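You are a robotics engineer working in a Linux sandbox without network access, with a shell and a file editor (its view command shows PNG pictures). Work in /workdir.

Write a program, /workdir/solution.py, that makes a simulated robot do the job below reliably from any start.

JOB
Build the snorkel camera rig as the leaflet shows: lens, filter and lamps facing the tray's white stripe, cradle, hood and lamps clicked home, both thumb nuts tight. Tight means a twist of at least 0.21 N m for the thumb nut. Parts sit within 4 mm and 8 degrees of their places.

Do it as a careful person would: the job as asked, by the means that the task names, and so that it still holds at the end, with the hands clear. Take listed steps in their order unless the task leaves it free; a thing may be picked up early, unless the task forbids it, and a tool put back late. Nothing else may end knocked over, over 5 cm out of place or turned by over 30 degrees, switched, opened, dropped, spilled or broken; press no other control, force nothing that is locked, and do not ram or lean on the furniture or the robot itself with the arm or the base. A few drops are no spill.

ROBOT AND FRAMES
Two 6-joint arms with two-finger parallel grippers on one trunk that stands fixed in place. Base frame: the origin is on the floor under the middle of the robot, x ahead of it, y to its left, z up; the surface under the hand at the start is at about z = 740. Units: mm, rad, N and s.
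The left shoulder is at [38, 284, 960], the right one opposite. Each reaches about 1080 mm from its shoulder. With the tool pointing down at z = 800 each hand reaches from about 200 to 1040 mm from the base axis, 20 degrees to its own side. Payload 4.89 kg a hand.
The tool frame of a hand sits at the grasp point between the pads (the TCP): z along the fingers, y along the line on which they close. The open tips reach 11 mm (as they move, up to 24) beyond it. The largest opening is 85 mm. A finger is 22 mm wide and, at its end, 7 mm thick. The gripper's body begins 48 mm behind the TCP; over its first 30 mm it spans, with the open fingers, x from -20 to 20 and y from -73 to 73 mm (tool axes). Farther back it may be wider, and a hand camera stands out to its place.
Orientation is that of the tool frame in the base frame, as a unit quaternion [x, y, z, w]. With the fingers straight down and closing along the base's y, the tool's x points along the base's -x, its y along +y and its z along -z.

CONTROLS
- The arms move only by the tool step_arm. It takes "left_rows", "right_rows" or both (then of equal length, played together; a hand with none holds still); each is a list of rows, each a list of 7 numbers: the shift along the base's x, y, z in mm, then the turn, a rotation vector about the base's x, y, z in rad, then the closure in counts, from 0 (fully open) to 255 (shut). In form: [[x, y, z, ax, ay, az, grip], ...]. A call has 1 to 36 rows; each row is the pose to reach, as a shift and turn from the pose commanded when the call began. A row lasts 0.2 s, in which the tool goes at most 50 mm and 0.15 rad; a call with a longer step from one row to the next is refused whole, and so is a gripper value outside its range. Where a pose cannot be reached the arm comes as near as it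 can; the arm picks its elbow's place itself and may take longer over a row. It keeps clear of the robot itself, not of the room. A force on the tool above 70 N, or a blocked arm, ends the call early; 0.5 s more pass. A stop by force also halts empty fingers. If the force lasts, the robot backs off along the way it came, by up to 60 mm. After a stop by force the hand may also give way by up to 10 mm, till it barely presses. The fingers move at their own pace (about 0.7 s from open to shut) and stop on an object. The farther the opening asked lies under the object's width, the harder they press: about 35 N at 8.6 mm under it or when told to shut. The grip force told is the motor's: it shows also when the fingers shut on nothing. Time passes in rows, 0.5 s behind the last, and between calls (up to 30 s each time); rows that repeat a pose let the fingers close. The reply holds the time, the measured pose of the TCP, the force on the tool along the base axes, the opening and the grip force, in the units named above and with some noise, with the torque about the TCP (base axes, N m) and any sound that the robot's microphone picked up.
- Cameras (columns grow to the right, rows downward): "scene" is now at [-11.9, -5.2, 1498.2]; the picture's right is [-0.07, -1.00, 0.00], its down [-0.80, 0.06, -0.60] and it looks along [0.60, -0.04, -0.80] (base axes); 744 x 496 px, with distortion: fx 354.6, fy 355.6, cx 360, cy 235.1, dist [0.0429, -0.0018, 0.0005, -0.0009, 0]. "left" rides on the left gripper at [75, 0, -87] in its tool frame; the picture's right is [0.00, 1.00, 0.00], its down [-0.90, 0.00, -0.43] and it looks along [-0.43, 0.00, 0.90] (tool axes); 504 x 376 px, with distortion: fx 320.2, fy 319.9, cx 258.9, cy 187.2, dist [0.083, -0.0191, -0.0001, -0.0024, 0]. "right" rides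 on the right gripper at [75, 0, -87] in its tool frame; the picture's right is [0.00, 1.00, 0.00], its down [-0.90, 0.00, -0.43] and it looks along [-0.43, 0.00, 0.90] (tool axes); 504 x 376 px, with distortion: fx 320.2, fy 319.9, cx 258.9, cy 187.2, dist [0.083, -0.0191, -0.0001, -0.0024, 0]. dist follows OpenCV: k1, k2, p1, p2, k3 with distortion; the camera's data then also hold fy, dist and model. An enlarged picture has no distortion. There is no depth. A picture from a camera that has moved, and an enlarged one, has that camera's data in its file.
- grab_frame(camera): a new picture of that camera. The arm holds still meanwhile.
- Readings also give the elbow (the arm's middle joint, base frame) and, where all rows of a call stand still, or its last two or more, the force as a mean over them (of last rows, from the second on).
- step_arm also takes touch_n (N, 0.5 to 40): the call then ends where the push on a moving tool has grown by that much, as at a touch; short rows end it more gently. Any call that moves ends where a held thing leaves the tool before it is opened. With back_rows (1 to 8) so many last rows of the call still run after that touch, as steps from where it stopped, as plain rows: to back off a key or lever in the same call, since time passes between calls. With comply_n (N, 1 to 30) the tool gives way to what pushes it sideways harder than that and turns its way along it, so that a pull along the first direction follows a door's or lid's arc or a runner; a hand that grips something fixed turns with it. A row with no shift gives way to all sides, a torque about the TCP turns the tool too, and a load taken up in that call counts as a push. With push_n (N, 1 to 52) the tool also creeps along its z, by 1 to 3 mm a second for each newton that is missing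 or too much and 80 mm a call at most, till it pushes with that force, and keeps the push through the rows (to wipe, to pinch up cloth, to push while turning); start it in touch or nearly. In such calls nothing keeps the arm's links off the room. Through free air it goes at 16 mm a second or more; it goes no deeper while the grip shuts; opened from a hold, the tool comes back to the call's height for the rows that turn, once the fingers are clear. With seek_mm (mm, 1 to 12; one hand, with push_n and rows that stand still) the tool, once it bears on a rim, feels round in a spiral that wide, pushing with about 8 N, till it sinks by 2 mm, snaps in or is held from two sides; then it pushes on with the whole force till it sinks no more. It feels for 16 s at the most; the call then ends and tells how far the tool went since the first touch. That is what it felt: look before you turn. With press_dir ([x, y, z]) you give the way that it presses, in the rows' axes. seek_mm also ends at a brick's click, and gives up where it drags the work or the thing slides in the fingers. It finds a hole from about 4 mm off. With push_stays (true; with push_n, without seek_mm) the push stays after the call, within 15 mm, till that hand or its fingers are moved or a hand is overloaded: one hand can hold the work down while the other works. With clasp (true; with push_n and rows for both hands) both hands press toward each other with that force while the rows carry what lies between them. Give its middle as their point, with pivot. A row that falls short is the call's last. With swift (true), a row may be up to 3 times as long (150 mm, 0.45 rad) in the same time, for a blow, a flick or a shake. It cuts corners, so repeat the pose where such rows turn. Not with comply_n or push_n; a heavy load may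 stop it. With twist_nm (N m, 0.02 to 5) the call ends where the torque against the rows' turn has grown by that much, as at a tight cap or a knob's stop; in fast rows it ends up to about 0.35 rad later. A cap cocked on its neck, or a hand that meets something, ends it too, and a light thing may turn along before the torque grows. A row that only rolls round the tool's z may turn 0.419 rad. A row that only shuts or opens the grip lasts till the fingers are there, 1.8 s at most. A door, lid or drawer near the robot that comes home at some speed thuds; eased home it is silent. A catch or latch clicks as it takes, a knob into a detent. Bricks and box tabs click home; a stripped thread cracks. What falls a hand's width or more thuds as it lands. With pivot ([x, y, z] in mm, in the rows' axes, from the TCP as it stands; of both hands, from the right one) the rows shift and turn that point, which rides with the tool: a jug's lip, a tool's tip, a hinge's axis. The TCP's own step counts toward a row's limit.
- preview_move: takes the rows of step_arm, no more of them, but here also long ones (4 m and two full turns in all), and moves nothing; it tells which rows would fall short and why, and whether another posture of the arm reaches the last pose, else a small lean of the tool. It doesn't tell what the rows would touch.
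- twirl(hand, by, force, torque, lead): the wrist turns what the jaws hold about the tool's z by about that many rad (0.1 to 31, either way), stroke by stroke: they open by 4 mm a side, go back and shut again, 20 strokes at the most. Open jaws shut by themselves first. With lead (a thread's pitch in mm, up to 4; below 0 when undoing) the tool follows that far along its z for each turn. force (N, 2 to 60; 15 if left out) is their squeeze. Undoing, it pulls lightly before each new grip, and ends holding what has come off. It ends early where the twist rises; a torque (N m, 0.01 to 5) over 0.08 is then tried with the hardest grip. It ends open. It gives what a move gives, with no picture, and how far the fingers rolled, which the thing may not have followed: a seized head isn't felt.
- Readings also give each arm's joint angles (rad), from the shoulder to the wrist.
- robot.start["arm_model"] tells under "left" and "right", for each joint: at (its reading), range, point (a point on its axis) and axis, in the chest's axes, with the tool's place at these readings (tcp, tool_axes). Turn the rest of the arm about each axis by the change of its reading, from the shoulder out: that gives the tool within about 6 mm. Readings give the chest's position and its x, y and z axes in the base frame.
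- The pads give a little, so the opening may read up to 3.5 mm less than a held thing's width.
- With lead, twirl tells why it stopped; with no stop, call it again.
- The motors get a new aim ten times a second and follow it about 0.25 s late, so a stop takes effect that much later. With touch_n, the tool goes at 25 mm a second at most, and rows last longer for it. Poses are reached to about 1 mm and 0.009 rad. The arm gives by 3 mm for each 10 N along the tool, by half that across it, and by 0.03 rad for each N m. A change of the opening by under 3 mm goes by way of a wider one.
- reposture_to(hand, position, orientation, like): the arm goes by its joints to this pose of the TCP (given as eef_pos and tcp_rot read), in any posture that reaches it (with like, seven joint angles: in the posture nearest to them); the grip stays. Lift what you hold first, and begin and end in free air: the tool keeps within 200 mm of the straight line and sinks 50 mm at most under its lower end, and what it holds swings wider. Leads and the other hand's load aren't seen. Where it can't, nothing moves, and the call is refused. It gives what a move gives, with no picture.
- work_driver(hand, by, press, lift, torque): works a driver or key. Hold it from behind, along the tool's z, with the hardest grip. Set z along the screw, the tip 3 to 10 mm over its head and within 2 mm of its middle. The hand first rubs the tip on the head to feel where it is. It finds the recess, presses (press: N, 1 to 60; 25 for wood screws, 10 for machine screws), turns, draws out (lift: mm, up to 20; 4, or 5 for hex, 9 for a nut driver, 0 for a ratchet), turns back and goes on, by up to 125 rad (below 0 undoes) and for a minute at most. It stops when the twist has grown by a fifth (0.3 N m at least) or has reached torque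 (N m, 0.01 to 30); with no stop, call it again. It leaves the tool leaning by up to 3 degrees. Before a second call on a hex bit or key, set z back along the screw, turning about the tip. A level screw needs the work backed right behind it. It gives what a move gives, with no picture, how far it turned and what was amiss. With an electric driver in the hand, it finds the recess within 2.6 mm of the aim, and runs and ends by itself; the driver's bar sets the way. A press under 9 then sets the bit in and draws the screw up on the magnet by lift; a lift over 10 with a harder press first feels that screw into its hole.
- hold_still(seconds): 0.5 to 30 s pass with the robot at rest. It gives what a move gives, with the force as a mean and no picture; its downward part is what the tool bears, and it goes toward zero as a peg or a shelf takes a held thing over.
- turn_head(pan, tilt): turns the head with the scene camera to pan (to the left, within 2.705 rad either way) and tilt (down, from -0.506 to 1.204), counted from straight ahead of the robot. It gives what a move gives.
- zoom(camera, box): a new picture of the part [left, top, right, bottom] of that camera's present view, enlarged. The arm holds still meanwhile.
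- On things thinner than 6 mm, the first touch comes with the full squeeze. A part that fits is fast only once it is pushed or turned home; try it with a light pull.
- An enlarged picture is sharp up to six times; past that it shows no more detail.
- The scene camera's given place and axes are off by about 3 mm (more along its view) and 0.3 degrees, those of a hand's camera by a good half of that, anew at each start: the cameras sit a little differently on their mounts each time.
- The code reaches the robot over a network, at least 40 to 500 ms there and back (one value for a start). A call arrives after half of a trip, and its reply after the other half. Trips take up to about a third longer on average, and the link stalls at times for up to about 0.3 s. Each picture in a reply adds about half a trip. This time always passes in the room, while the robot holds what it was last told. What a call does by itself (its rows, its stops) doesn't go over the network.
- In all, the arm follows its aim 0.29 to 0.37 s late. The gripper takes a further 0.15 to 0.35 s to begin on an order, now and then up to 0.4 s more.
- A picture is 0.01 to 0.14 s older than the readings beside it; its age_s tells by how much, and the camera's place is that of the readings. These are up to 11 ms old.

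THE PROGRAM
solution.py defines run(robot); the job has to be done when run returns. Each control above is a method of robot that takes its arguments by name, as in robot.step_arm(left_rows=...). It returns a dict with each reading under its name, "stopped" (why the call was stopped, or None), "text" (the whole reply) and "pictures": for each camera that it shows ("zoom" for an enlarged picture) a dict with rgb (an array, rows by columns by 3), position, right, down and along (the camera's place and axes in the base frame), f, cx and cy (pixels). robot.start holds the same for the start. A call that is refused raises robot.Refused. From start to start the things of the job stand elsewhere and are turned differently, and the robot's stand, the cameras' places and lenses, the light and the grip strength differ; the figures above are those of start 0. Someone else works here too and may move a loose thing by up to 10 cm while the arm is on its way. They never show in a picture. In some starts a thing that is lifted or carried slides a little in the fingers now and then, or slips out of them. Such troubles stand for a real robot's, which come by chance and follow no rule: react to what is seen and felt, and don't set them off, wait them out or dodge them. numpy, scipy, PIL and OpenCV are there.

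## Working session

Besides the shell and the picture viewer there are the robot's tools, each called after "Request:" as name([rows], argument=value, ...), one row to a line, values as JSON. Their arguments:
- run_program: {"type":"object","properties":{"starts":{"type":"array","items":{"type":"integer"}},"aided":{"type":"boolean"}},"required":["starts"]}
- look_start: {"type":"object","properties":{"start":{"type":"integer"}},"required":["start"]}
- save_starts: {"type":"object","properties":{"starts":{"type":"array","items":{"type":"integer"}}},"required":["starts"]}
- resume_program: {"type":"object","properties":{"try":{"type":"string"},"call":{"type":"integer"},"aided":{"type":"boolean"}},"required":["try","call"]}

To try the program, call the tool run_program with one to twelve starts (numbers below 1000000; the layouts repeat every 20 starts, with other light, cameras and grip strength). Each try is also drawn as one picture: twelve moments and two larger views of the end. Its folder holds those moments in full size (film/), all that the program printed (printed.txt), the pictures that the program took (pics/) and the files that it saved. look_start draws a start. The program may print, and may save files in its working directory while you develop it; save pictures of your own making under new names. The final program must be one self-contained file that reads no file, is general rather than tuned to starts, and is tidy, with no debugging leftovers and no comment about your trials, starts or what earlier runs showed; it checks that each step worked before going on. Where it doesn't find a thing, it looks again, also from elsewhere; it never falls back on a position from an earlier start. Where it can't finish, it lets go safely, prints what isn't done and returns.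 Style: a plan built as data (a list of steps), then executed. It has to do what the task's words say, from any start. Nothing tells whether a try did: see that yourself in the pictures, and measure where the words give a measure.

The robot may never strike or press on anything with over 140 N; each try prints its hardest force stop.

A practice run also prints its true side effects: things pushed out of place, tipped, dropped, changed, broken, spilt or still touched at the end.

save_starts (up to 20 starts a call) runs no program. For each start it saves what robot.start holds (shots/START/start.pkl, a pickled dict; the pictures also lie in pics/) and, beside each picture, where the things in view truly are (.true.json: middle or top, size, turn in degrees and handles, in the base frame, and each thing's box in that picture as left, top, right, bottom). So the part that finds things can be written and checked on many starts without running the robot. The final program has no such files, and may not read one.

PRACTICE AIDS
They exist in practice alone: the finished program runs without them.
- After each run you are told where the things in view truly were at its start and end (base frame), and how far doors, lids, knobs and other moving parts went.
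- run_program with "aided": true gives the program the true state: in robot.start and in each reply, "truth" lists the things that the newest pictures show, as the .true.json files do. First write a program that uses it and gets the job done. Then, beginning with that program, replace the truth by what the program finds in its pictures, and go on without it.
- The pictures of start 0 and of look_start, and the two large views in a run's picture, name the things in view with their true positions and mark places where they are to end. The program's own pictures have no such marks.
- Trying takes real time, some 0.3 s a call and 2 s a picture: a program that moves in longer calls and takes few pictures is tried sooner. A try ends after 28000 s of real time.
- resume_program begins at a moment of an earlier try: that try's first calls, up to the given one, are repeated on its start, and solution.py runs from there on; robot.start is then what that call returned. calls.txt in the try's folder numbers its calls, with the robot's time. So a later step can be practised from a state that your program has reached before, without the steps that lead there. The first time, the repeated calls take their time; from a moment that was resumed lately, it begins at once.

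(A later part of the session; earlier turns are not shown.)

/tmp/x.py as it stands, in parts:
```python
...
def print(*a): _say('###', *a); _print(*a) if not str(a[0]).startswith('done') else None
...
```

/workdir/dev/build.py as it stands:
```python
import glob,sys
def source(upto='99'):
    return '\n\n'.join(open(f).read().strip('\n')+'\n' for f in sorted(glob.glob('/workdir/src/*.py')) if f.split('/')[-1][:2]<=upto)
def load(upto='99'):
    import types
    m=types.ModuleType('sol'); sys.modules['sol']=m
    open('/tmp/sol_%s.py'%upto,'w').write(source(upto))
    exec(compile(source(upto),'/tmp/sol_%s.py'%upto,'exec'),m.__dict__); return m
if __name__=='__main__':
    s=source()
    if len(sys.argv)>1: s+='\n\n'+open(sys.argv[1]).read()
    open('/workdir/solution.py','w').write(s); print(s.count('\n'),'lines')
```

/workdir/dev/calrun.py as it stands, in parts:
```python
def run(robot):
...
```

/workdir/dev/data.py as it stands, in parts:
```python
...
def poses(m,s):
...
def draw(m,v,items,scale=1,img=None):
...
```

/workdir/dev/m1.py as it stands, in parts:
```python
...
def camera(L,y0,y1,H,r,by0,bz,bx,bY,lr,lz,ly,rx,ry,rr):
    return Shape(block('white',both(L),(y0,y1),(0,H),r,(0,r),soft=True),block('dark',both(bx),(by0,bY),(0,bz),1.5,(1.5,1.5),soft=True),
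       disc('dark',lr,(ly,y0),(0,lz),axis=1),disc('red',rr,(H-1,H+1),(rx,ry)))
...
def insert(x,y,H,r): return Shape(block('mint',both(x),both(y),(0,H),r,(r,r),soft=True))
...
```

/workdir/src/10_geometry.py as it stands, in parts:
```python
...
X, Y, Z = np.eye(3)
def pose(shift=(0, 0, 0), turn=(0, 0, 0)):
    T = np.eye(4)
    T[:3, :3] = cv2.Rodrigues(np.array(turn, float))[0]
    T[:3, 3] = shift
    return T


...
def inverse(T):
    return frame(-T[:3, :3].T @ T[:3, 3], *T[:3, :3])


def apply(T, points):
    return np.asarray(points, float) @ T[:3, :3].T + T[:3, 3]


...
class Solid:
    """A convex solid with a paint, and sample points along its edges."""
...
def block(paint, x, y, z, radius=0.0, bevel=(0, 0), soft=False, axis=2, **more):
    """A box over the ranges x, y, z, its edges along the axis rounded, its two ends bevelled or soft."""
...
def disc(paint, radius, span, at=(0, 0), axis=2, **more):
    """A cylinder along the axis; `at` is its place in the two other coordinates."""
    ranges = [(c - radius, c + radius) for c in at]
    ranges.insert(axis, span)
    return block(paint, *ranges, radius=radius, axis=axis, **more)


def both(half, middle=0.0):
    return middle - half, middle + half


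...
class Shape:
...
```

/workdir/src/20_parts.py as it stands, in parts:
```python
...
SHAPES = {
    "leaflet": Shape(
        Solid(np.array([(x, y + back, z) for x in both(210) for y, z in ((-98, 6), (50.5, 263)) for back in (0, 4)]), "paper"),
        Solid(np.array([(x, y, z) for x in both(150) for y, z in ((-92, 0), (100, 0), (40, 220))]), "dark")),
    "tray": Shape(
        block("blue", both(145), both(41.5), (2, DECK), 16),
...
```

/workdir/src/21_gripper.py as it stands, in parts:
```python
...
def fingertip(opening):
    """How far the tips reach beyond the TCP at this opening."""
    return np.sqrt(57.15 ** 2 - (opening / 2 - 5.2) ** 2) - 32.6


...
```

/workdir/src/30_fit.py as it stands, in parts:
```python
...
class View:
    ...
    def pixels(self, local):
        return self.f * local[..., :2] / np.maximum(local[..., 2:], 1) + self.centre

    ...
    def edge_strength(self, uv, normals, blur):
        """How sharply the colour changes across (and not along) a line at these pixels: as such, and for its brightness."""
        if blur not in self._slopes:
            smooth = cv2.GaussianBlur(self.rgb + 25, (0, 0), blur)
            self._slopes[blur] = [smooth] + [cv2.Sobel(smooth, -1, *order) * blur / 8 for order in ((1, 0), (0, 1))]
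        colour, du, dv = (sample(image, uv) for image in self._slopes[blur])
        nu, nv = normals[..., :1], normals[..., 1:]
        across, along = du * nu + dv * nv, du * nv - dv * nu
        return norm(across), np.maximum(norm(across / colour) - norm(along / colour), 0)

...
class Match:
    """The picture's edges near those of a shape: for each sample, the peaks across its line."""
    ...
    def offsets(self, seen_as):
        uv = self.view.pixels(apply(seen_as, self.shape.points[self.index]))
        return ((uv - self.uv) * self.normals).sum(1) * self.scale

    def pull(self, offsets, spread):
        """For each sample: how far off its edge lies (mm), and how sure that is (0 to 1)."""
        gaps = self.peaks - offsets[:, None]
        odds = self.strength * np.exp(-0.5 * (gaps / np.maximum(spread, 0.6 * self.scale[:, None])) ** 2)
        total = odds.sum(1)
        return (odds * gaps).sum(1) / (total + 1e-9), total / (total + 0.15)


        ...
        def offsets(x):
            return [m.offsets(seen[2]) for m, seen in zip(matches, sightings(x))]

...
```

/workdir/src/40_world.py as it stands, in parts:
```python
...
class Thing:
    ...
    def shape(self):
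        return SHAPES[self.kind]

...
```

View /tmp/a.png

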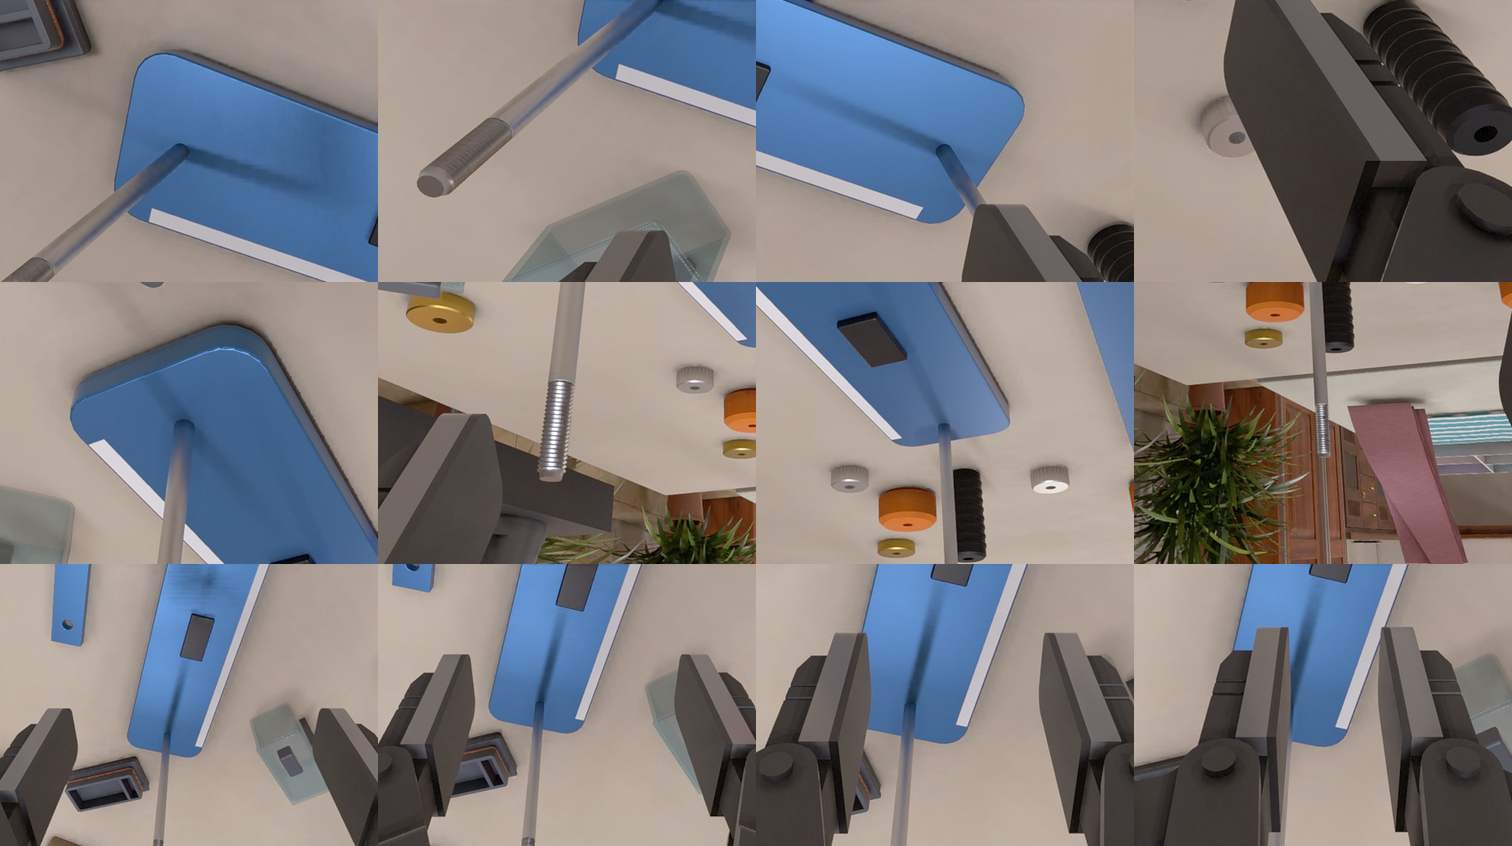

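```bash
cd /workdir && cat > dev/bun.py <<'E'
"""general bundle: scene(P) -> list of (view, key, builder(P)->Shape, seen_as(P))"""
import numpy as np
def pts(shape,built):
    return np.concatenate([b.corners[s.ends[:,0]]*(1-s.share)+b.corners[s.ends[:,1]]*s.share for s,b in zip(shape.solids,built.solids)])
def bundle(m,items,P,sig,spreads,prior=None):
    """items: list of (view, model(P)->Shape, placer(P)->seen_as, names it depends on for shape, names for pose)"""
    P=dict(P); P0=dict(prior or P); names=list(sig); n=len(names); S=np.array([sig[k] for k in names])
    for sp in spreads:
        cache={}; rows=[]
        for v,model,placer,sk,pk in items:
            if model not in cache:
                sh=model(P); cache[model]=sh,{k:(pts(sh,model({**P,k:P[k]+1e-3}))-sh.points)/1e-3 for k in sk if k in sig}
            sh,dP=cache[model]; A=placer(P); mt=m.Match(v,sh,A,2.5*sp+.5)
            if not len(mt.index): continue
            J=np.zeros((len(mt.index),n))
            for k in pk:
                if k in sig: J[:,names.index(k)]+=mt.offsets(placer({**P,k:P[k]+1e-5}))/1e-5
            for k,d in dP.items():
                uv=v.pixels(m.apply(A,sh.points[mt.index]+1e-3*d[mt.index]))
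                J[:,names.index(k)]+=((uv-mt.uv)*mt.normals).sum(1)*mt.scale/1e-3
            rows.append((v,mt,J))
        x=np.zeros(n); x0=np.array([P[k]-P0[k] for k in names])
        for it in range(6):
            H=np.diag(S**-2); g=-(x+x0)/S**2
            for v,mt,J in rows:
                gap,sure=mt.pull(J@x,sp); W=J.T*mt.weight*sure/(0.5+sp)**2/np.maximum(mt.scale/.4,1); H+=W@J; g+=W@gap
                v.q=mt.weight@sure/mt.weight.sum(); v.rms=np.sqrt((mt.weight*sure)@gap**2/(mt.weight@sure+1e-9))
            x+=np.linalg.solve(H,g)
        for k,d in zip(names,x): P[k]+=d
    return P
def six(m,P,pre): return m.pose([P[pre+str(i)] for i in range(3)],[P[pre+str(i)] for i in range(3,6)])
def keys(pre): return [pre+str(i) for i in range(6)]
E
cat > dev/c4.py <<'E'
import sys; sys.path.insert(0,'dev')
import build,views,data,sheet,numpy as np,cv2,pickle
from bun import *
m=build.load('80'); both=m.both
np.set_printoptions(precision=2,suppress=True,linewidth=200)
def tray(P):
    return m.Shape(m.block('blue',both(P['L']),both(P['W']),(P['z0'],P['deck']),P['R']),
      m.block('white',both(P['sx']),(P['sy0'],P['sy1']),(P['deck']-1,P['deck']+.2)),
      m.block('dark',both(P['dx']),both(P['dy']),(P['deck'],P['dz'])),
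      *[m.disc('steel',P['pr'],(P['deck'],P['top']),(x,0),bevel=(0,P['bev'])) for x in both(P['px'])])
T0=dict(L=145,W=41.5,z0=2,deck=14,R=16,sx=125,sy0=-41,sy1=-33,dx=21.5,dy=10.5,dz=18.6,pr=4,top=164,bev=1,px=118)
s=int(sys.argv[1])
vs=[v for v in views.run(m,f'019_start{s}')]
for v in vs: v.blockers=[(m.SHAPES[k],T) for k,T,c in v.d['things'] if k!='tray' and T is not None]
t=[T for k,T in data.poses(m,s) if k=='tray'][0]
P=dict(T0); sig={}
for pre in ('left','right','t'):
    for i,k in enumerate(keys(pre)): P[k]=0; sig[k]=3 if i<3 else .01
for k in('t2','t3','t4'): del sig[k]
P['fleft']=P['fright']=0
def placer(v):
    def f(P):
        side=v.d['side']; v.camera=v.told@six(m,P,side)
        D=m.pose([P.get(v.pg+str(i),0) for i in range(3)],[P.get(v.pg+str(i),0) for i in range(3,6)])
        return np.diag([1+P['f'+side],1+P['f'+side],1,1])@m.inverse(v.camera@D)@t@six(m,P,'t')
    return f
g=0
for v in vs:
    g+=v.d['why']=='early'; v.pg='g%d_'%g
def items(whys): return [(v,tray,placer(v),list(T0),keys(v.d['side'])+keys('t')+['f'+v.d['side']]+keys(v.pg)) for v in vs if v.d['why'] in whys]
def show(tag,P,it): print(s,tag,*[(np.array([P[k] for k in keys(p)])*[1,1,1,1e3,1e3,1e3]) for p in('left','right','t')],'f %.2f %.2f'%(P['fleft']*100,P['fright']*100),'q %.2f rms %.3f'%(np.mean([i[0].q for i in it if hasattr(i[0],'q')]),np.mean([i[0].rms for i in it if hasattr(i[0],'q')])),flush=True)
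it=items(['full']); P=bundle(m,it,P,sig,(3.5,2.5,1.6,1,.6,.4)); show('full',P,it); Z={**P,**{k:0 for k in sig}}
it=items(['early']); Q=bundle(m,it,P,sig,(1,.6,.4),Z); show('early',Q,it)
it=items(['foot','top']); P=bundle(m,it,P,sig,(1.6,1,.6,.4,.3),Z); show('zoom',P,it)
Q=bundle(m,it,P,{**sig,'t2':3},(1,.6,.4,.3),Z); show('zoom+z',Q,it)
Q=bundle(m,it,P,{**sig,'fleft':.01,'fright':.01},(1,.6,.4,.3),Z); show('zoom+f',Q,it)
P=bundle(m,it,P,{**sig,**{k:.7 for k in T0}},(1,.6,.4,.3),Z); show('zoom+shape',P,it); print({k:round(float(P[k]),2) for k in T0})
pickle.dump(P,open(f'dev/cal{s}.pkl','wb'))
gs={k:(.2 if i<3 else .003) for v in vs for i,k in enumerate(keys(v.pg))}
Q=bundle(m,it,{**P,**{k:0 for k in gs}},{**sig,**gs},(.6,.4,.3),{**Z,**{k:0 for k in gs}}); show('perview',Q,it)
print(np.array([Q[k] for k in gs]).reshape(-1,6).std(0)*[1,1,1,1e3,1e3,1e3])
E
export OMP_NUM_THREADS=1 OPENBLAS_NUM_THREADS=1; time (python dev/c4.py 0 > /tmp/o0 & python dev/c4.py 2 >/tmp/o2; wait; python dev/c4.py 3 > /tmp/o3 & python dev/c4.py 5 >/tmp/o5; wait); cat /tmp/o0 /tmp/o2 /tmp/o3 /tmp/o5
```

```text
0 full [nan nan nan nan nan nan] [nan nan nan nan nan nan] [nan nan  0.  0.  0. nan] f 0.00 0.00 q nan rms nan
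0 early [nan nan nan nan nan nan] [nan nan nan nan nan nan] [nan nan  0.  0.  0. nan] f 0.00 0.00 q nan rms nan
0 zoom [nan nan nan nan nan nan] [nan nan nan nan nan nan] [nan nan  0.  0.  0. nan] f 0.00 0.00 q nan rms nan
0 zoom+z [nan nan nan nan nan nan] [nan nan nan nan nan nan] [nan nan nan  0.  0. nan] f 0.00 0.00 q nan rms nan
0 zoom+f [nan nan nan nan nan nan] [nan nan nan nan nan nan] [nan nan  0.  0.  0. nan] f nan nan q nan rms nan
2 full [nan nan nan nan nan nan] [nan nan nan nan nan nan] [nan nan  0.  0.  0. nan] f 0.00 0.00 q nan rms nan
2 early [nan nan nan nan nan nan] [nan nan nan nan nan nan] [nan nan  0.  0.  0. nan] f 0.00 0.00 q nan rms nan
2 zoom [nan nan nan nan nan nan] [nan nan nan nan nan nan] [nan nan  0.  0.  0. nan] f 0.00 0.00 q nan rms nan
2 zoom+z [nan nan nan nan nan nan] [nan nan nan nan nan nan] [nan nan nan  0.  0. nan] f 0.00 0.00 q nan rms nan
2 zoom+f [nan nan nan nan nan nan] [nan nan nan nan nan nan] [nan nan  0.  0.  0. nan] f nan nan q nan rms nan
3 full [nan nan nan nan nan nan] [nan nan nan nan nan nan] [nan nan  0.  0.  0. nan] f 0.00 0.00 q nan rms nan
3 early [nan nan nan nan nan nan] [nan nan nan nan nan nan] [nan nan  0.  0.  0. nan] f 0.00 0.00 q nan rms nan
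3 zoom [nan nan nan nan nan nan] [nan nan nan nan nan nan] [nan nan  0.  0.  0. nan] f 0.00 0.00 q nan rms nan
3 zoom+z [nan nan nan nan nan nan] [nan nan nan nan nan nan] [nan nan nan  0.  0. nan] f 0.00 0.00 q nan rms nan
3 zoom+f [nan nan nan nan nan nan] [nan nan nan nan nan nan] [nan nan  0.  0.  0. nan] f nan nan q nan rms nan
5 full [nan nan nan nan nan nan] [nan nan nan nan nan nan] [nan nan  0.  0.  0. nan] f 0.00 0.00 q nan rms nan
5 early [nan nan nan nan nan nan] [nan nan nan nan nan nan] [nan nan  0.  0.  0. nan] f 0.00 0.00 q nan rms nan
5 zoom [nan nan nan nan nan nan] [nan nan nan nan nan nan] [nan nan  0.  0.  0. nan] f 0.00 0.00 q nan rms nan
5 zoom+z [nan nan nan nan nan nan] [nan nan nan nan nan nan] [nan nan nan  0.  0. nan] f 0.00 0.00 q nan rms nan
5 zoom+f [nan nan nan nan nan nan] [nan nan nan nan nan nan] [nan nan  0.  0.  0. nan] f nan nan q nan rms nan/tmp/sol_80.py:429: RuntimeWarning: invalid value encountered in divide
  return norm(across), np.maximum(norm(across / colour) - norm(along / colour), 0)
/tmp/sol_80.py:429: RuntimeWarning: invalid value encountered in divide
  return norm(across), np.maximum(norm(across / colour) - norm(along / colour), 0)
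numpy/_core/fromnumeric.py:3860: RuntimeWarning: Mean of empty slice.
  return _methods._mean(a, axis=axis, dtype=dtype,
numpy/_core/_methods.py:144: RuntimeWarning: invalid value encountered in scalar divide
  ret = ret.dtype.type(ret / rcount)
Traceback (most recent call last):
  File "/workdir/dev/c4.py", line 37, in <module>
    P=bundle(m,it,P,{**sig,**{k:.7 for k in T0}},(1,.6,.4,.3),Z); show('zoom+shape',P,it); print({k:round(float(P[k]),2) for k in T0})
  File "/workdir/dev/bun.py", line 12, in bundle
    sh=model(P); cache[model]=sh,{k:(pts(sh,model({**P,k:P[k]+1e-3}))-sh.points)/1e-3 for k in sk if k in sig}
  File "/workdir/dev/c4.py", line 7, in tray
    return m.Shape(m.block('blue',both(P['L']),both(P['W']),(P['z0'],P['deck']),P['R']),
                   ~~~~~~~^^^^^^^^^^^^^^^^^^^^^^^^^^^^^^^^^^^^^^^^^^^^^^^^^^^^^^^^^^^^^
  File "/tmp/sol_80.py", line 152, in block
    return Solid(np.roll(middle + corners, axis - 2, 1), paint, **more)
  File "/tmp/sol_80.py", line 95, in __init__
    hull = ConvexHull(corners)
  File "scipy/spatial/_qhull.pyx", line 2492, in scipy.spatial._qhull.ConvexHull.__init__
  File "scipy/spatial/_qhull.pyx", line 284, in scipy.spatial._qhull._Qhull.__init__
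ValueError: Points cannot contain NaN
numpy/_core/fromnumeric.py:3860: RuntimeWarning: Mean of empty slice.
  return _methods._mean(a, axis=axis, dtype=dtype,
numpy/_core/_methods.py:144: RuntimeWarning: invalid value encountered in scalar divide
  ret = ret.dtype.type(ret / rcount)
Traceback (most recent call last):
  File "/workdir/dev/c4.py", line 37, in <module>
    P=bundle(m,it,P,{**sig,**{k:.7 for k in T0}},(1,.6,.4,.3),Z); show('zoom+shape',P,it); print({k:round(float(P[k]),2) for k in T0})
  File "/workdir/dev/bun.py", line 12, in bundle
    sh=model(P); cache[model]=sh,{k:(pts(sh,model({**P,k:P[k]+1e-3}))-sh.points)/1e-3 for k in sk if k in sig}
  File "/workdir/dev/c4.py", line 7, in tray
    return m.Shape(m.block('blue',both(P['L']),both(P['W']),(P['z0'],P['deck']),P['R']),
                   ~~~~~~~^^^^^^^^^^^^^^^^^^^^^^^^^^^^^^^^^^^^^^^^^^^^^^^^^^^^^^^^^^^^^
  File "/tmp/sol_80.py", line 152, in block
    return Solid(np.roll(middle + corners, axis - 2, 1), paint, **more)
  File "/tmp/sol_80.py", line 95, in __init__
    hull = ConvexHull(corners)
  File "scipy/spatial/_qhull.pyx", line 2492, in scipy.spatial._qhull.ConvexHull.__init__
  File "scipy/spatial/_qhull.pyx", line 284, in scipy.spatial._qhull._Qhull.__init__
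ValueError: Points cannot contain NaN
/tmp/sol_80.py:429: RuntimeWarning: invalid value encountered in divide
  return norm(across), np.maximum(norm(across / colour) - norm(along / colour), 0)
/tmp/sol_80.py:429: RuntimeWarning: invalid value encountered in divide
  return norm(across), np.maximum(norm(across / colour) - norm(along / colour), 0)
numpy/_core/fromnumeric.py:3860: RuntimeWarning: Mean of empty slice.
  return _methods._mean(a, axis=axis, dtype=dtype,
numpy/_core/_methods.py:144: RuntimeWarning: invalid value encountered in scalar divide
  ret = ret.dtype.type(ret / rcount)
numpy/_core/fromnumeric.py:3860: RuntimeWarning: Mean of empty slice.
  return _methods._mean(a, axis=axis, dtype=dtype,
numpy/_core/_methods.py:144: RuntimeWarning: invalid value encountered in scalar divide
  ret = ret.dtype.type(ret / rcount)
Traceback (most recent call last):
  File "/workdir/dev/c4.py", line 37, in <module>
    P=bundle(m,it,P,{**sig,**{k:.7 for k in T0}},(1,.6,.4,.3),Z); show('zoom+shape',P,it); print({k:round(float(P[k]),2) for k in T0})
  File "/workdir/dev/bun.py", line 12, in bundle
    sh=model(P); cache[model]=sh,{k:(pts(sh,model({**P,k:P[k]+1e-3}))-sh.points)/1e-3 for k in sk if k in sig}
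  File "/workdir/dev/c4.py", line 7, in tray
    return m.Shape(m.block('blue',both(P['L']),both(P['W']),(P['z0'],P['deck']),P['R']),
                   ~~~~~~~^^^^^^^^^^^^^^^^^^^^^^^^^^^^^^^^^^^^^^^^^^^^^^^^^^^^^^^^^^^^^
  File "/tmp/sol_80.py", line 152, in block
    return Solid(np.roll(middle + corners, axis - 2, 1), paint, **more)
  File "/tmp/sol_80.py", line 95, in __init__
    hull = ConvexHull(corners)
  File "scipy/spatial/_qhull.pyx", line 2492, in scipy.spatial._qhull.ConvexHull.__init__
  File "scipy/spatial/_qhull.pyx", line 284, in scipy.spatial._qhull._Qhull.__init__
ValueError: Points cannot contain NaN
Traceback (most recent call last):
  File "/workdir/dev/c4.py", line 37, in <module>
    P=bundle(m,it,P,{**sig,**{k:.7 for k in T0}},(1,.6,.4,.3),Z); show('zoom+shape',P,it); print({k:round(float(P[k]),2) for k in T0})
  File "/workdir/dev/bun.py", line 12, in bundle
    sh=model(P); cache[model]=sh,{k:(pts(sh,model({**P,k:P[k]+1e-3}))-sh.points)/1e-3 for k in sk if k in sig}
  File "/workdir/dev/c4.py", line 7, in tray
    return m.Shape(m.block('blue',both(P['L']),both(P['W']),(P['z0'],P['deck']),P['R']),
                   ~~~~~~~^^^^^^^^^^^^^^^^^^^^^^^^^^^^^^^^^^^^^^^^^^^^^^^^^^^^^^^^^^^^^
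  File "/tmp/sol_80.py", line 152, in block
    return Solid(np.roll(middle + corners, axis - 2, 1), paint, **more)
  File "/tmp/sol_80.py", line 95, in __init__
    hull = ConvexHull(corners)
  File "scipy/spatial/_qhull.pyx", line 2492, in scipy.spatial._qhull.ConvexHull.__init__
  File "scipy/spatial/_qhull.pyx", line 284, in scipy.spatial._qhull._Qhull.__init__
ValueError: Points cannot contain NaN

real	0m42.159s
user	0m31.996s
sys	0m36.615s
```

```bash
cd /workdir && sed -i 's/smooth = cv2.GaussianBlur(self.rgb + 25, (0, 0), blur)/smooth = cv2.GaussianBlur(self.rgb, (0, 0), blur)/; s|np.maximum(norm(across / colour) - norm(along / colour), 0)|np.maximum(norm(across / (colour + 25)) - norm(along / (colour + 25)), 0)|' src/30_fit.py
export OMP_NUM_THREADS=1 OPENBLAS_NUM_THREADS=1; time (python dev/c4.py 0 > /tmp/o0 2>&1 & python dev/c4.py 2 >/tmp/o2 2>&1; wait; python dev/c4.py 3 > /tmp/o3 2>&1 & python dev/c4.py 5 >/tmp/o5 2>&1; wait); for i in 0 2 3 5; do tail -9 /tmp/o$i | cut -c1-250; done
```

```text
0 full [-2.04 -1.41  0.11 -0.27 -1.74  1.87] [ 1.8  -1.09 -0.5  -0.34 -4.78  4.27] [-0.23 -0.05  0.    0.    0.   -1.77] f 0.00 0.00 q 0.71 rms 0.536
0 early [-1.91 -1.48  0.15 -0.54 -2.06  2.06] [ 1.94 -1.06 -0.53 -0.22 -5.2   4.5 ] [-0.2  -0.03  0.    0.    0.   -2.03] f 0.00 0.00 q 0.71 rms 0.532
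0 zoom [-2.18 -1.33  0.47  0.99 -1.25  3.57] [ 2.24 -1.24 -0.38 -0.67 -6.17  5.75] [-0.23 -0.25  0.    0.    0.   -4.12] f 0.00 0.00 q 0.64 rms 0.296
0 zoom+z [-2.27 -0.68 -0.19  1.86 -0.92  2.51] [ 1.85 -1.09 -0.66 -1.09 -4.78  5.93] [-0.33 -0.28  0.77  0.    0.   -3.52] f 0.00 0.00 q 0.65 rms 0.287
0 zoom+f [-2.49 -1.32  2.96  1.12 -0.37  3.55] [ 1.99 -1.2  -1.82 -0.55 -5.45  5.88] [-0.15 -0.28  0.    0.    0.   -3.87] f -0.79 0.45 q 0.65 rms 0.295
0 zoom+shape [-2.13 -1.13  1.43  1.04 -1.49  4.34] [ 2.53 -0.93  0.44 -0.53 -6.83  6.6 ] [-0.15 -0.14  0.    0.    0.   -4.39] f 0.00 0.00 q 0.68 rms 0.276
{'L': 143.96, 'W': 41.14, 'z0': -0.52, 'deck': 14.95, 'R': 15.17, 'sx': 124.79, 'sy0': -41.04, 'sy1': -33.19, 'dx': 21.83, 'dy': 10.55, 'dz': 18.9, 'pr': 3.91, 'top': 163.89, 'bev': 0.96, 'px': 117.88}
0 perview [-2.3  -1.83  1.48 -1.51 -1.05  0.61] [ 1.09 -1.29  0.24 -0.84 -2.43  3.64] [-0.04 -0.48  0.    0.    0.   -0.19] f 0.00 0.00 q 0.79 rms 0.193
[0.29 0.31 0.3  1.66 1.57 1.42]
2 full [-0.07 -1.51 -2.81 -0.41 -0.05  2.74] [ 1.25  1.11  0.69 -2.85 -1.82  1.79] [ 0.29  0.19  0.    0.    0.   -4.31] f 0.00 0.00 q 0.70 rms 0.546
2 early [ 0.09 -1.48 -2.81 -0.49 -0.52  2.63] [ 1.17  1.07  0.7  -2.96 -1.55  1.78] [ 0.28  0.18  0.    0.    0.   -4.22] f 0.00 0.00 q 0.71 rms 0.539
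2 zoom [-0.89 -0.62 -2.06  2.9   2.45  2.14] [ 1.65  1.36  0.84 -1.77 -3.06  2.48] [ 0.15 -0.12  0.    0.    0.   -4.36] f 0.00 0.00 q 0.66 rms 0.304
2 zoom+z [-1.02 -0.34 -2.43  3.16  2.75  1.7 ] [ 1.43  1.43  0.57 -2.24 -2.31  2.44] [ 0.14 -0.12  0.41  0.    0.   -3.96] f 0.00 0.00 q 0.66 rms 0.304
2 zoom+f [-0.68 -0.99  0.28  1.89  1.72  2.26] [ 1.68  1.49  0.26 -1.43 -3.22  2.57] [ 0.17 -0.1   0.    0.    0.   -4.46] f -0.76 0.19 q 0.66 rms 0.305
2 zoom+shape [-0.73 -0.54 -2.16  2.94  1.7   1.18] [ 1.62  1.2   0.8  -2.7  -2.68  2.55] [ 0.25 -0.08  0.    0.    0.   -3.98] f 0.00 0.00 q 0.69 rms 0.275
{'L': 144.37, 'W': 41.24, 'z0': 2.07, 'deck': 14.5, 'R': 15.16, 'sx': 125.29, 'sy0': -41.15, 'sy1': -33.18, 'dx': 21.65, 'dy': 10.55, 'dz': 18.98, 'pr': 3.92, 'top': 164.05, 'bev': 0.95, 'px': 118.28}
2 perview [-0.16 -1.79 -2.48 -1.08  0.51  1.36] [ 0.81  1.14  0.76 -2.67 -0.02  1.74] [-0.01 -0.28  0.    0.    0.   -2.83] f 0.00 0.00 q 0.79 rms 0.170
[0.27 0.28 0.19 1.28 1.48 1.06]
3 full [-0.45  0.75 -5.28 -1.92  0.13 -5.98] [ 0.31 -0.39  1.17 -0.08  0.73  0.91] [0.44 0.58 0.   0.   0.   7.85] f 0.00 0.00 q 0.71 rms 0.518
3 early [-0.61  0.93 -5.32 -1.52  0.77 -7.33] [-0.01 -0.64  1.28 -0.68  1.42 -0.22] [0.48 0.61 0.   0.   0.   9.2 ] f 0.00 0.00 q 0.70 rms 0.537
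3 zoom [-0.41  0.53 -4.67 -2.22 -0.03 -5.97] [ 0.1  -0.49  0.83  0.2   1.76  0.95] [0.65 0.52 0.   0.   0.   7.22] f 0.00 0.00 q 0.64 rms 0.306
3 zoom+z [-0.48  0.65 -4.88 -2.49  0.18 -6.13] [ 0.25 -0.41  0.6  -0.18  1.37  0.9 ] [0.65 0.5  0.32 0.   0.   7.3 ] f 0.00 0.00 q 0.65 rms 0.307
3 zoom+f [-0.31  0.44 -3.23 -2.33 -0.29 -6.21] [-0.06 -0.74  2.4  -0.39  2.3   0.69] [0.64 0.55 0.   0.   0.   7.54] f -0.49 -0.55 q 0.65 rms 0.299
3 zoom+shape [-0.55  0.57 -4.58 -2.43  0.45 -6.51] [-0.16 -1.24  1.68 -2.1   2.55  0.06] [0.67 0.59 0.   0.   0.   8.  ] f 0.00 0.00 q 0.66 rms 0.270
{'L': 144.65, 'W': 41.05, 'z0': 2.26, 'deck': 14.33, 'R': 14.79, 'sx': 125.32, 'sy0': -40.68, 'sy1': -33.0, 'dx': 21.64, 'dy': 10.48, 'dz': 18.78, 'pr': 3.91, 'top': 164.4, 'bev': 0.98, 'px': 118.05}
3 perview [-0.66  0.98 -4.62 -1.01  0.42 -4.86] [ 0.27 -0.44  1.8  -0.33  0.12  1.18] [0.44 0.01 0.   0.   0.   6.35] f 0.00 0.00 q 0.80 rms 0.168
[0.21 0.19 0.25 1.4  1.02 0.78]
5 full [ 0.35 -0.64  1.46 -2.51  0.08 -0.38] [ 0.13 -1.17  1.9  -1.13  1.49 -2.34] [ 0.05  0.42  0.    0.    0.   -3.78] f 0.00 0.00 q 0.69 rms 0.570
5 early [ 0.27 -0.65  1.43 -2.59  0.3  -0.24] [ 0.25 -1.13  1.88 -0.94  1.18 -2.2 ] [ 0.05  0.42  0.    0.    0.   -3.87] f 0.00 0.00 q 0.69 rms 0.571
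5 zoom [ 0.92 -0.56  1.8  -1.93 -1.6  -0.55] [-0.4  -1.63  2.59 -1.77  2.39 -1.48] [ 0.08  0.37  0.    0.    0.   -4.03] f 0.00 0.00 q 0.61 rms 0.318
5 zoom+z [ 1.   -0.61  1.4  -2.62 -1.45 -0.92] [-0.06 -1.66  2.13 -3.07  1.66 -1.97] [ 0.02  0.22  0.55  0.    0.   -3.74] f 0.00 0.00 q 0.62 rms 0.316
5 zoom+f [ 1.05 -0.65  2.99 -2.02 -1.98 -0.3 ] [-0.57 -1.61  6.67 -1.61  3.1  -1.25] [ 0.04  0.35  0.    0.    0.   -4.41] f -0.43 -1.49 q 0.63 rms 0.311
5 zoom+shape [ 1.1  -0.07  2.13 -1.31 -0.64 -1.01] [-0.05 -1.09  3.14 -2.64  2.5  -3.27] [ 0.09 -0.15  0.    0.    0.   -3.36] f 0.00 0.00 q 0.65 rms 0.245
{'L': 143.68, 'W': 40.71, 'z0': 1.06, 'deck': 15.41, 'R': 14.57, 'sx': 124.52, 'sy0': -40.6, 'sy1': -32.98, 'dx': 21.4, 'dy': 10.59, 'dz': 19.91, 'pr': 3.91, 'top': 164.55, 'bev': 0.99, 'px': 117.72}
5 perview [ 0.97 -0.03  2.84 -1.47 -1.72 -0.13] [-0.06 -1.24  3.03 -3.    2.87 -2.69] [ 0.4  -0.21  0.    0.    0.   -3.97] f 0.00 0.00 q 0.80 rms 0.156
[0.17 0.2  0.26 1.79 1.46 0.98]
real	3m38.041s
user	4m3.563s
sys	2m36.230s
```

```bash
cd /workdir && python - <<'E'
s=open('dev/c4.py').read()
a=s.index("it=items(['full'])")
s=s[:a]+'''
P=pickle.load(open(f'dev/cal{s}.pkl','rb')); Z={**P,**{k:0 for k in sig},**T0}
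T1=dict(T0,L=144.4,W=41.2,R=15.1,pr=3.91); P.update(T1); Z.update(T1)
it=items(['foot','top'])
gs={k:(.3 if i<3 else .002) for v in vs for i,k in enumerate(keys(v.pg))}
Q=bundle(m,it,{**P,**{k:0 for k in gs}},{**sig,**gs,**{k:.5 for k in T0}},(1,.6,.4,.3,.2),{**Z,**{k:0 for k in gs}}); show('perview',Q,it)
print({k:round(float(Q[k]),2) for k in T0}); pickle.dump(Q,open(f'dev/calq{s}.pkl','wb'))
F0=dict(hx=11,inner=0,th=7,tip=0,ln=37.5,rr=5,cx=0,cy=0)
for side in m.SIDES:
  for v in vs:
    if v.d['why']=='fingers' and v.d['side']==side:
        w=v.d['width']; v.fixtures=v.blockers=[]
        def pads(F):
            tip=m.fingertip(w)+F['tip']
            return m.Shape(*[m.block('h',both(F['hx'],F['cx']),sorted((F['cy']+k*(w/2+F['inner']),F['cy']+k*(w/2+F['inner']+F['th']))),(tip-F['ln'],tip),F['rr'],axis=1) for k in(-1,1)])
        def pads(F):
            tip=m.fingertip(w)+F['tip']; a=np.linspace(0,np.pi/2,5); r=F['rr']
            prof=[(k*(F['hx']-r+r*np.cos(t))+F['cx'],tip-r+r*np.sin(t)) for k in(-1,1) for t in a]+[(k*F['hx']+F['cx'],tip-F['ln']) for k in(-1,1)]
            return m.Shape(*[m.Solid(np.array([(x,F['cy']+k*(w/2+F['inner']+d),z) for x,z in prof for d in(0,F['th'])]),'h') for k in(-1,1)])
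        v.camera=v.told@six(m,Q,side); tool=v.told@m.inverse(m.LENS_MOUNT); A=m.inverse(v.camera)@tool
        F=bundle(m,[(v,pads,lambda F:A,list(F0),[])],F0,dict(inner=2,th=1,tip=2,ln=1,rr=1,cx=2,cy=2,hx=1),(2.5,1.6,1,.6,.4,.25))
        print(side,w,{k:round(float(x),2) for k,x in F.items()},'%.2f'%v.q)
        if w>80 and side=='left': cv2.imwrite(f'/tmp/f{s}.png',data.draw(m,v,[(pads(F),tool)],2)[...,::-1])
'''
open('dev/c5.py','w').write(s)
E
export OMP_NUM_THREADS=1 OPENBLAS_NUM_THREADS=1; time (python dev/c5.py 0 > /tmp/o0 2>&1 & python dev/c5.py 2 >/tmp/o2 2>&1; wait; python dev/c5.py 3 > /tmp/o3 2>&1 & python dev/c5.py 5 >/tmp/o5 2>&1; wait); for i in 0 2 3 5; do tail -12 /tmp/o$i | tr -d "'" | cut -c1-200; done
```

```text
0 perview [-2.44 -1.53  0.24 -0.82 -0.48  0.47] [ 0.82 -1.06 -1.04 -0.36 -1.74  3.23] [-0.13 -0.34  0.    0.    0.    0.27] f 0.00 0.00 q 0.78 rms 0.127
{L: 144.46, W: 41.05, z0: 1.92, deck: 14.82, R: 15.1, sx: 125.53, sy0: -40.93, sy1: -33.24, dx: 21.72, dy: 10.53, dz: 19.21, pr: 3.94, top: 164.93, bev: 1.04, px: 118.38}
Traceback (most recent call last):
  File "/workdir/dev/c5.py", line 52, in <module>
    F=bundle(m,[(v,pads,lambda F:A,list(F0),[])],F0,dict(inner=2,th=1,tip=2,ln=1,rr=1,cx=2,cy=2,hx=1),(2.5,1.6,1,.6,.4,.25))
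  File "/workdir/dev/bun.py", line 24, in bundle
    H=np.diag(S**-2); g=-(x+x0)/S**2
              ~^^~~
ValueError: Integers to negative integer powers are not allowed.
2 perview [-0.07 -2.09 -2.92 -1.99  0.23  1.66] [ 0.65  1.19  0.19 -2.69  0.39  2.17] [ 0.03 -0.28  0.    0.    0.   -3.22] f 0.00 0.00 q 0.77 rms 0.125
{L: 144.66, W: 41.08, z0: 1.82, deck: 14.56, R: 15.15, sx: 125.61, sy0: -40.99, sy1: -33.27, dx: 21.72, dy: 10.59, dz: 18.96, pr: 3.95, top: 164.53, bev: 1.04, px: 118.49}
Traceback (most recent call last):
  File "/workdir/dev/c5.py", line 52, in <module>
    F=bundle(m,[(v,pads,lambda F:A,list(F0),[])],F0,dict(inner=2,th=1,tip=2,ln=1,rr=1,cx=2,cy=2,hx=1),(2.5,1.6,1,.6,.4,.25))
  File "/workdir/dev/bun.py", line 24, in bundle
    H=np.diag(S**-2); g=-(x+x0)/S**2
              ~^^~~
ValueError: Integers to negative integer powers are not allowed.
3 perview [-0.52  0.84 -3.93 -1.67 -0.17 -4.46] [ 0.45 -0.29  2.48 -0.15 -0.59  1.44] [ 0.21 -0.06  0.    0.    0.    5.84] f 0.00 0.00 q 0.77 rms 0.132
{L: 144.11, W: 40.82, z0: 2.65, deck: 14.7, R: 14.61, sx: 124.87, sy0: -40.7, sy1: -33.05, dx: 21.61, dy: 10.51, dz: 19.26, pr: 3.91, top: 164.21, bev: 0.98, px: 117.87}
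Traceback (most recent call last):
  File "/workdir/dev/c5.py", line 52, in <module>
    F=bundle(m,[(v,pads,lambda F:A,list(F0),[])],F0,dict(inner=2,th=1,tip=2,ln=1,rr=1,cx=2,cy=2,hx=1),(2.5,1.6,1,.6,.4,.25))
  File "/workdir/dev/bun.py", line 24, in bundle
    H=np.diag(S**-2); g=-(x+x0)/S**2
              ~^^~~
ValueError: Integers to negative integer powers are not allowed.
5 perview [ 1.27 -0.35  2.72 -1.76 -2.54  0.55] [ 0.1  -1.38  2.84 -2.8   2.4  -1.93] [ 0.3  -0.34  0.    0.    0.   -4.94] f 0.00 0.00 q 0.77 rms 0.132
{L: 144.04, W: 40.76, z0: 2.63, deck: 14.83, R: 14.65, sx: 124.75, sy0: -40.64, sy1: -33.0, dx: 21.55, dy: 10.66, dz: 19.28, pr: 3.92, top: 164.16, bev: 0.99, px: 117.83}
Traceback (most recent call last):
  File "/workdir/dev/c5.py", line 52, in <module>
    F=bundle(m,[(v,pads,lambda F:A,list(F0),[])],F0,dict(inner=2,th=1,tip=2,ln=1,rr=1,cx=2,cy=2,hx=1),(2.5,1.6,1,.6,.4,.25))
  File "/workdir/dev/bun.py", line 24, in bundle
    H=np.diag(S**-2); g=-(x+x0)/S**2
              ~^^~~
ValueError: Integers to negative integer powers are not allowed.
real	1m24.472s
user	1m22.583s
sys	1m7.939s
```

View /tmp/f0.png

```text
The path /tmp/f0.png does not exist. Please provide a valid path.
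```

```bash
cd /workdir && sed -i 's/S=np.array(\[sig\[k\] for k in names\])/S=np.array([sig[k] for k in names],float)/' dev/bun.py && python - <<'E'
s=open('dev/c5.py').read()
a=s.index("P=pickle.load(open(f'dev/cal{s}"); b=s.index("F0=dict")
open('dev/c6.py','w').write(s[:a]+"Q=pickle.load(open(f'dev/calq{s}.pkl','rb'))\n"+s[b:])
E
export OMP_NUM_THREADS=1 OPENBLAS_NUM_THREADS=1; for i in 0 2 3 5; do python dev/c6.py $i 2>&1 | tail -10 | tr -d "'" | cut -c1-200; done
```

```text
left 85.0 {hx: 12.08, inner: 0.72, th: 5.26, tip: -0.49, ln: 37.65, rr: 6.17, cx: 0.71, cy: 0.06} 0.74
left 60.4 {hx: 11.08, inner: 0.29, th: 6.66, tip: -0.43, ln: 37.72, rr: 4.94, cx: -0.14, cy: 0.11} 0.75
left 40.3 {hx: 11.08, inner: 0.27, th: 6.68, tip: -0.49, ln: 37.75, rr: 4.91, cx: -0.22, cy: 0.11} 0.75
left 20.6 {hx: 11.06, inner: -0.0, th: 6.72, tip: -0.5, ln: 37.81, rr: 4.86, cx: -0.21, cy: 0.11} 0.75
left 4.6 {hx: 11.03, inner: 0.1, th: 6.72, tip: -0.52, ln: 37.81, rr: 4.84, cx: -0.25, cy: 0.11} 0.71
right 85.4 {hx: 12.06, inner: 0.26, th: 5.21, tip: 0.22, ln: 37.65, rr: 5.36, cx: 1.03, cy: -0.14} 0.76
right 60.6 {hx: 11.02, inner: 0.01, th: 6.64, tip: -0.01, ln: 37.63, rr: 4.87, cx: 0.1, cy: -0.13} 0.74
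right 40.5 {hx: 11.02, inner: 0.02, th: 6.68, tip: -0.1, ln: 37.65, rr: 4.89, cx: 0.04, cy: -0.14} 0.75
right 20.5 {hx: 11.0, inner: -0.04, th: 6.7, tip: -0.15, ln: 37.69, rr: 4.86, cx: 0.02, cy: -0.14} 0.75
right 4.4 {hx: 11.0, inner: 0.06, th: 6.7, tip: -0.17, ln: 37.69, rr: 4.84, cx: -0.01, cy: -0.15} 0.73
left 85.1 {hx: 12.16, inner: 0.63, th: 5.2, tip: -0.18, ln: 37.85, rr: 5.21, cx: 1.11, cy: 0.16} 0.75
left 60.5 {hx: 11.09, inner: 0.23, th: 6.67, tip: -0.27, ln: 37.75, rr: 4.88, cx: 0.11, cy: 0.19} 0.74
left 40.4 {hx: 11.08, inner: 0.2, th: 6.7, tip: -0.33, ln: 37.81, rr: 4.86, cx: 0.08, cy: 0.17} 0.76
left 20.5 {hx: 11.06, inner: 0.04, th: 6.73, tip: -0.32, ln: 37.79, rr: 4.83, cx: -0.0, cy: 0.17} 0.75
left 4.7 {hx: 11.04, inner: -0.05, th: 6.77, tip: -0.33, ln: 37.77, rr: 4.78, cx: -0.06, cy: 0.17} 0.72
right 85.3 {hx: 12.03, inner: 0.34, th: 5.19, tip: 0.24, ln: 37.7, rr: 5.02, cx: 1.1, cy: -0.24} 0.75
right 60.4 {hx: 11.03, inner: 0.14, th: 6.66, tip: -0.04, ln: 37.64, rr: 4.9, cx: 0.16, cy: -0.23} 0.74
right 40.3 {hx: 11.04, inner: 0.14, th: 6.67, tip: -0.12, ln: 37.68, rr: 4.88, cx: 0.11, cy: -0.23} 0.75
right 20.5 {hx: 11.02, inner: -0.04, th: 6.71, tip: -0.12, ln: 37.68, rr: 4.86, cx: 0.06, cy: -0.24} 0.74
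right 4.5 {hx: 10.99, inner: -0.01, th: 6.7, tip: -0.12, ln: 37.68, rr: 4.84, cx: 0.03, cy: -0.24} 0.72
left 85.3 {hx: 12.03, inner: 0.16, th: 5.06, tip: 0.46, ln: 37.38, rr: 5.33, cx: 0.7, cy: -0.18} 0.68
left 60.3 {hx: 12.57, inner: 0.18, th: 4.85, tip: 0.45, ln: 37.43, rr: 4.85, cx: 1.04, cy: -0.17} 0.69
left 40.6 {hx: 10.96, inner: -0.09, th: 6.64, tip: 0.05, ln: 37.43, rr: 4.93, cx: -0.26, cy: -0.17} 0.73
left 20.3 {hx: 10.96, inner: 0.06, th: 6.65, tip: -0.09, ln: 37.51, rr: 4.98, cx: -0.27, cy: -0.17} 0.74
left 4.9 {hx: 10.9, inner: -0.11, th: 1.73, tip: 0.1, ln: 37.5, rr: 4.89, cx: -0.44, cy: -0.17} 0.83
right 85.0 {hx: 11.89, inner: 0.08, th: 5.22, tip: 0.8, ln: 37.29, rr: 5.88, cx: 1.05, cy: 0.18} 0.77
right 60.3 {hx: 10.91, inner: -0.12, th: 6.59, tip: 0.64, ln: 37.32, rr: 4.85, cx: 0.26, cy: 0.18} 0.75
right 40.6 {hx: 10.91, inner: -0.23, th: 6.61, tip: 0.55, ln: 37.37, rr: 4.88, cx: 0.26, cy: 0.18} 0.74
right 20.2 {hx: 10.89, inner: 0.01, th: 6.64, tip: 0.44, ln: 37.4, rr: 4.93, cx: 0.24, cy: 0.17} 0.73
right 4.4 {hx: 10.87, inner: 0.07, th: 6.62, tip: 0.44, ln: 37.4, rr: 4.94, cx: 0.23, cy: 0.16} 0.72
left 85.1 {hx: 12.0, inner: 0.18, th: 5.12, tip: 0.53, ln: 37.46, rr: 5.37, cx: 0.97, cy: 0.44} 0.77
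left 60.4 {hx: 12.4, inner: 0.09, th: 5.03, tip: 0.62, ln: 37.5, rr: 4.99, cx: 1.24, cy: 0.44} 0.71
left 40.4 {hx: 10.96, inner: -0.05, th: 6.61, tip: 0.21, ln: 37.49, rr: 4.9, cx: 0.08, cy: 0.43} 0.75
left 20.3 {hx: 10.93, inner: -0.0, th: 6.64, tip: 0.17, ln: 37.52, rr: 4.9, cx: 0.08, cy: 0.42} 0.73
left 4.8 {hx: 10.93, inner: -0.1, th: 6.64, tip: 0.12, ln: 37.54, rr: 4.91, cx: 0.06, cy: 0.41} 0.72
right 85.2 {hx: 11.91, inner: -0.07, th: 5.19, tip: 1.13, ln: 37.39, rr: 5.16, cx: 1.33, cy: -0.02} 0.76
right 60.4 {hx: 10.9, inner: -0.19, th: 6.6, tip: 0.82, ln: 37.28, rr: 4.89, cx: 0.4, cy: -0.02} 0.73
right 39.9 {hx: 10.9, inner: 0.08, th: 6.61, tip: 0.61, ln: 37.36, rr: 5.01, cx: 0.43, cy: -0.05} 0.76
right 20.1 {hx: 10.87, inner: 0.02, th: 6.64, tip: 0.6, ln: 37.4, rr: 4.9, cx: 0.44, cy: -0.04} 0.74
right 4.4 {hx: 10.89, inner: -0.03, th: 6.65, tip: 0.6, ln: 37.34, rr: 4.95, cx: 0.34, cy: -0.05} 0.74
```

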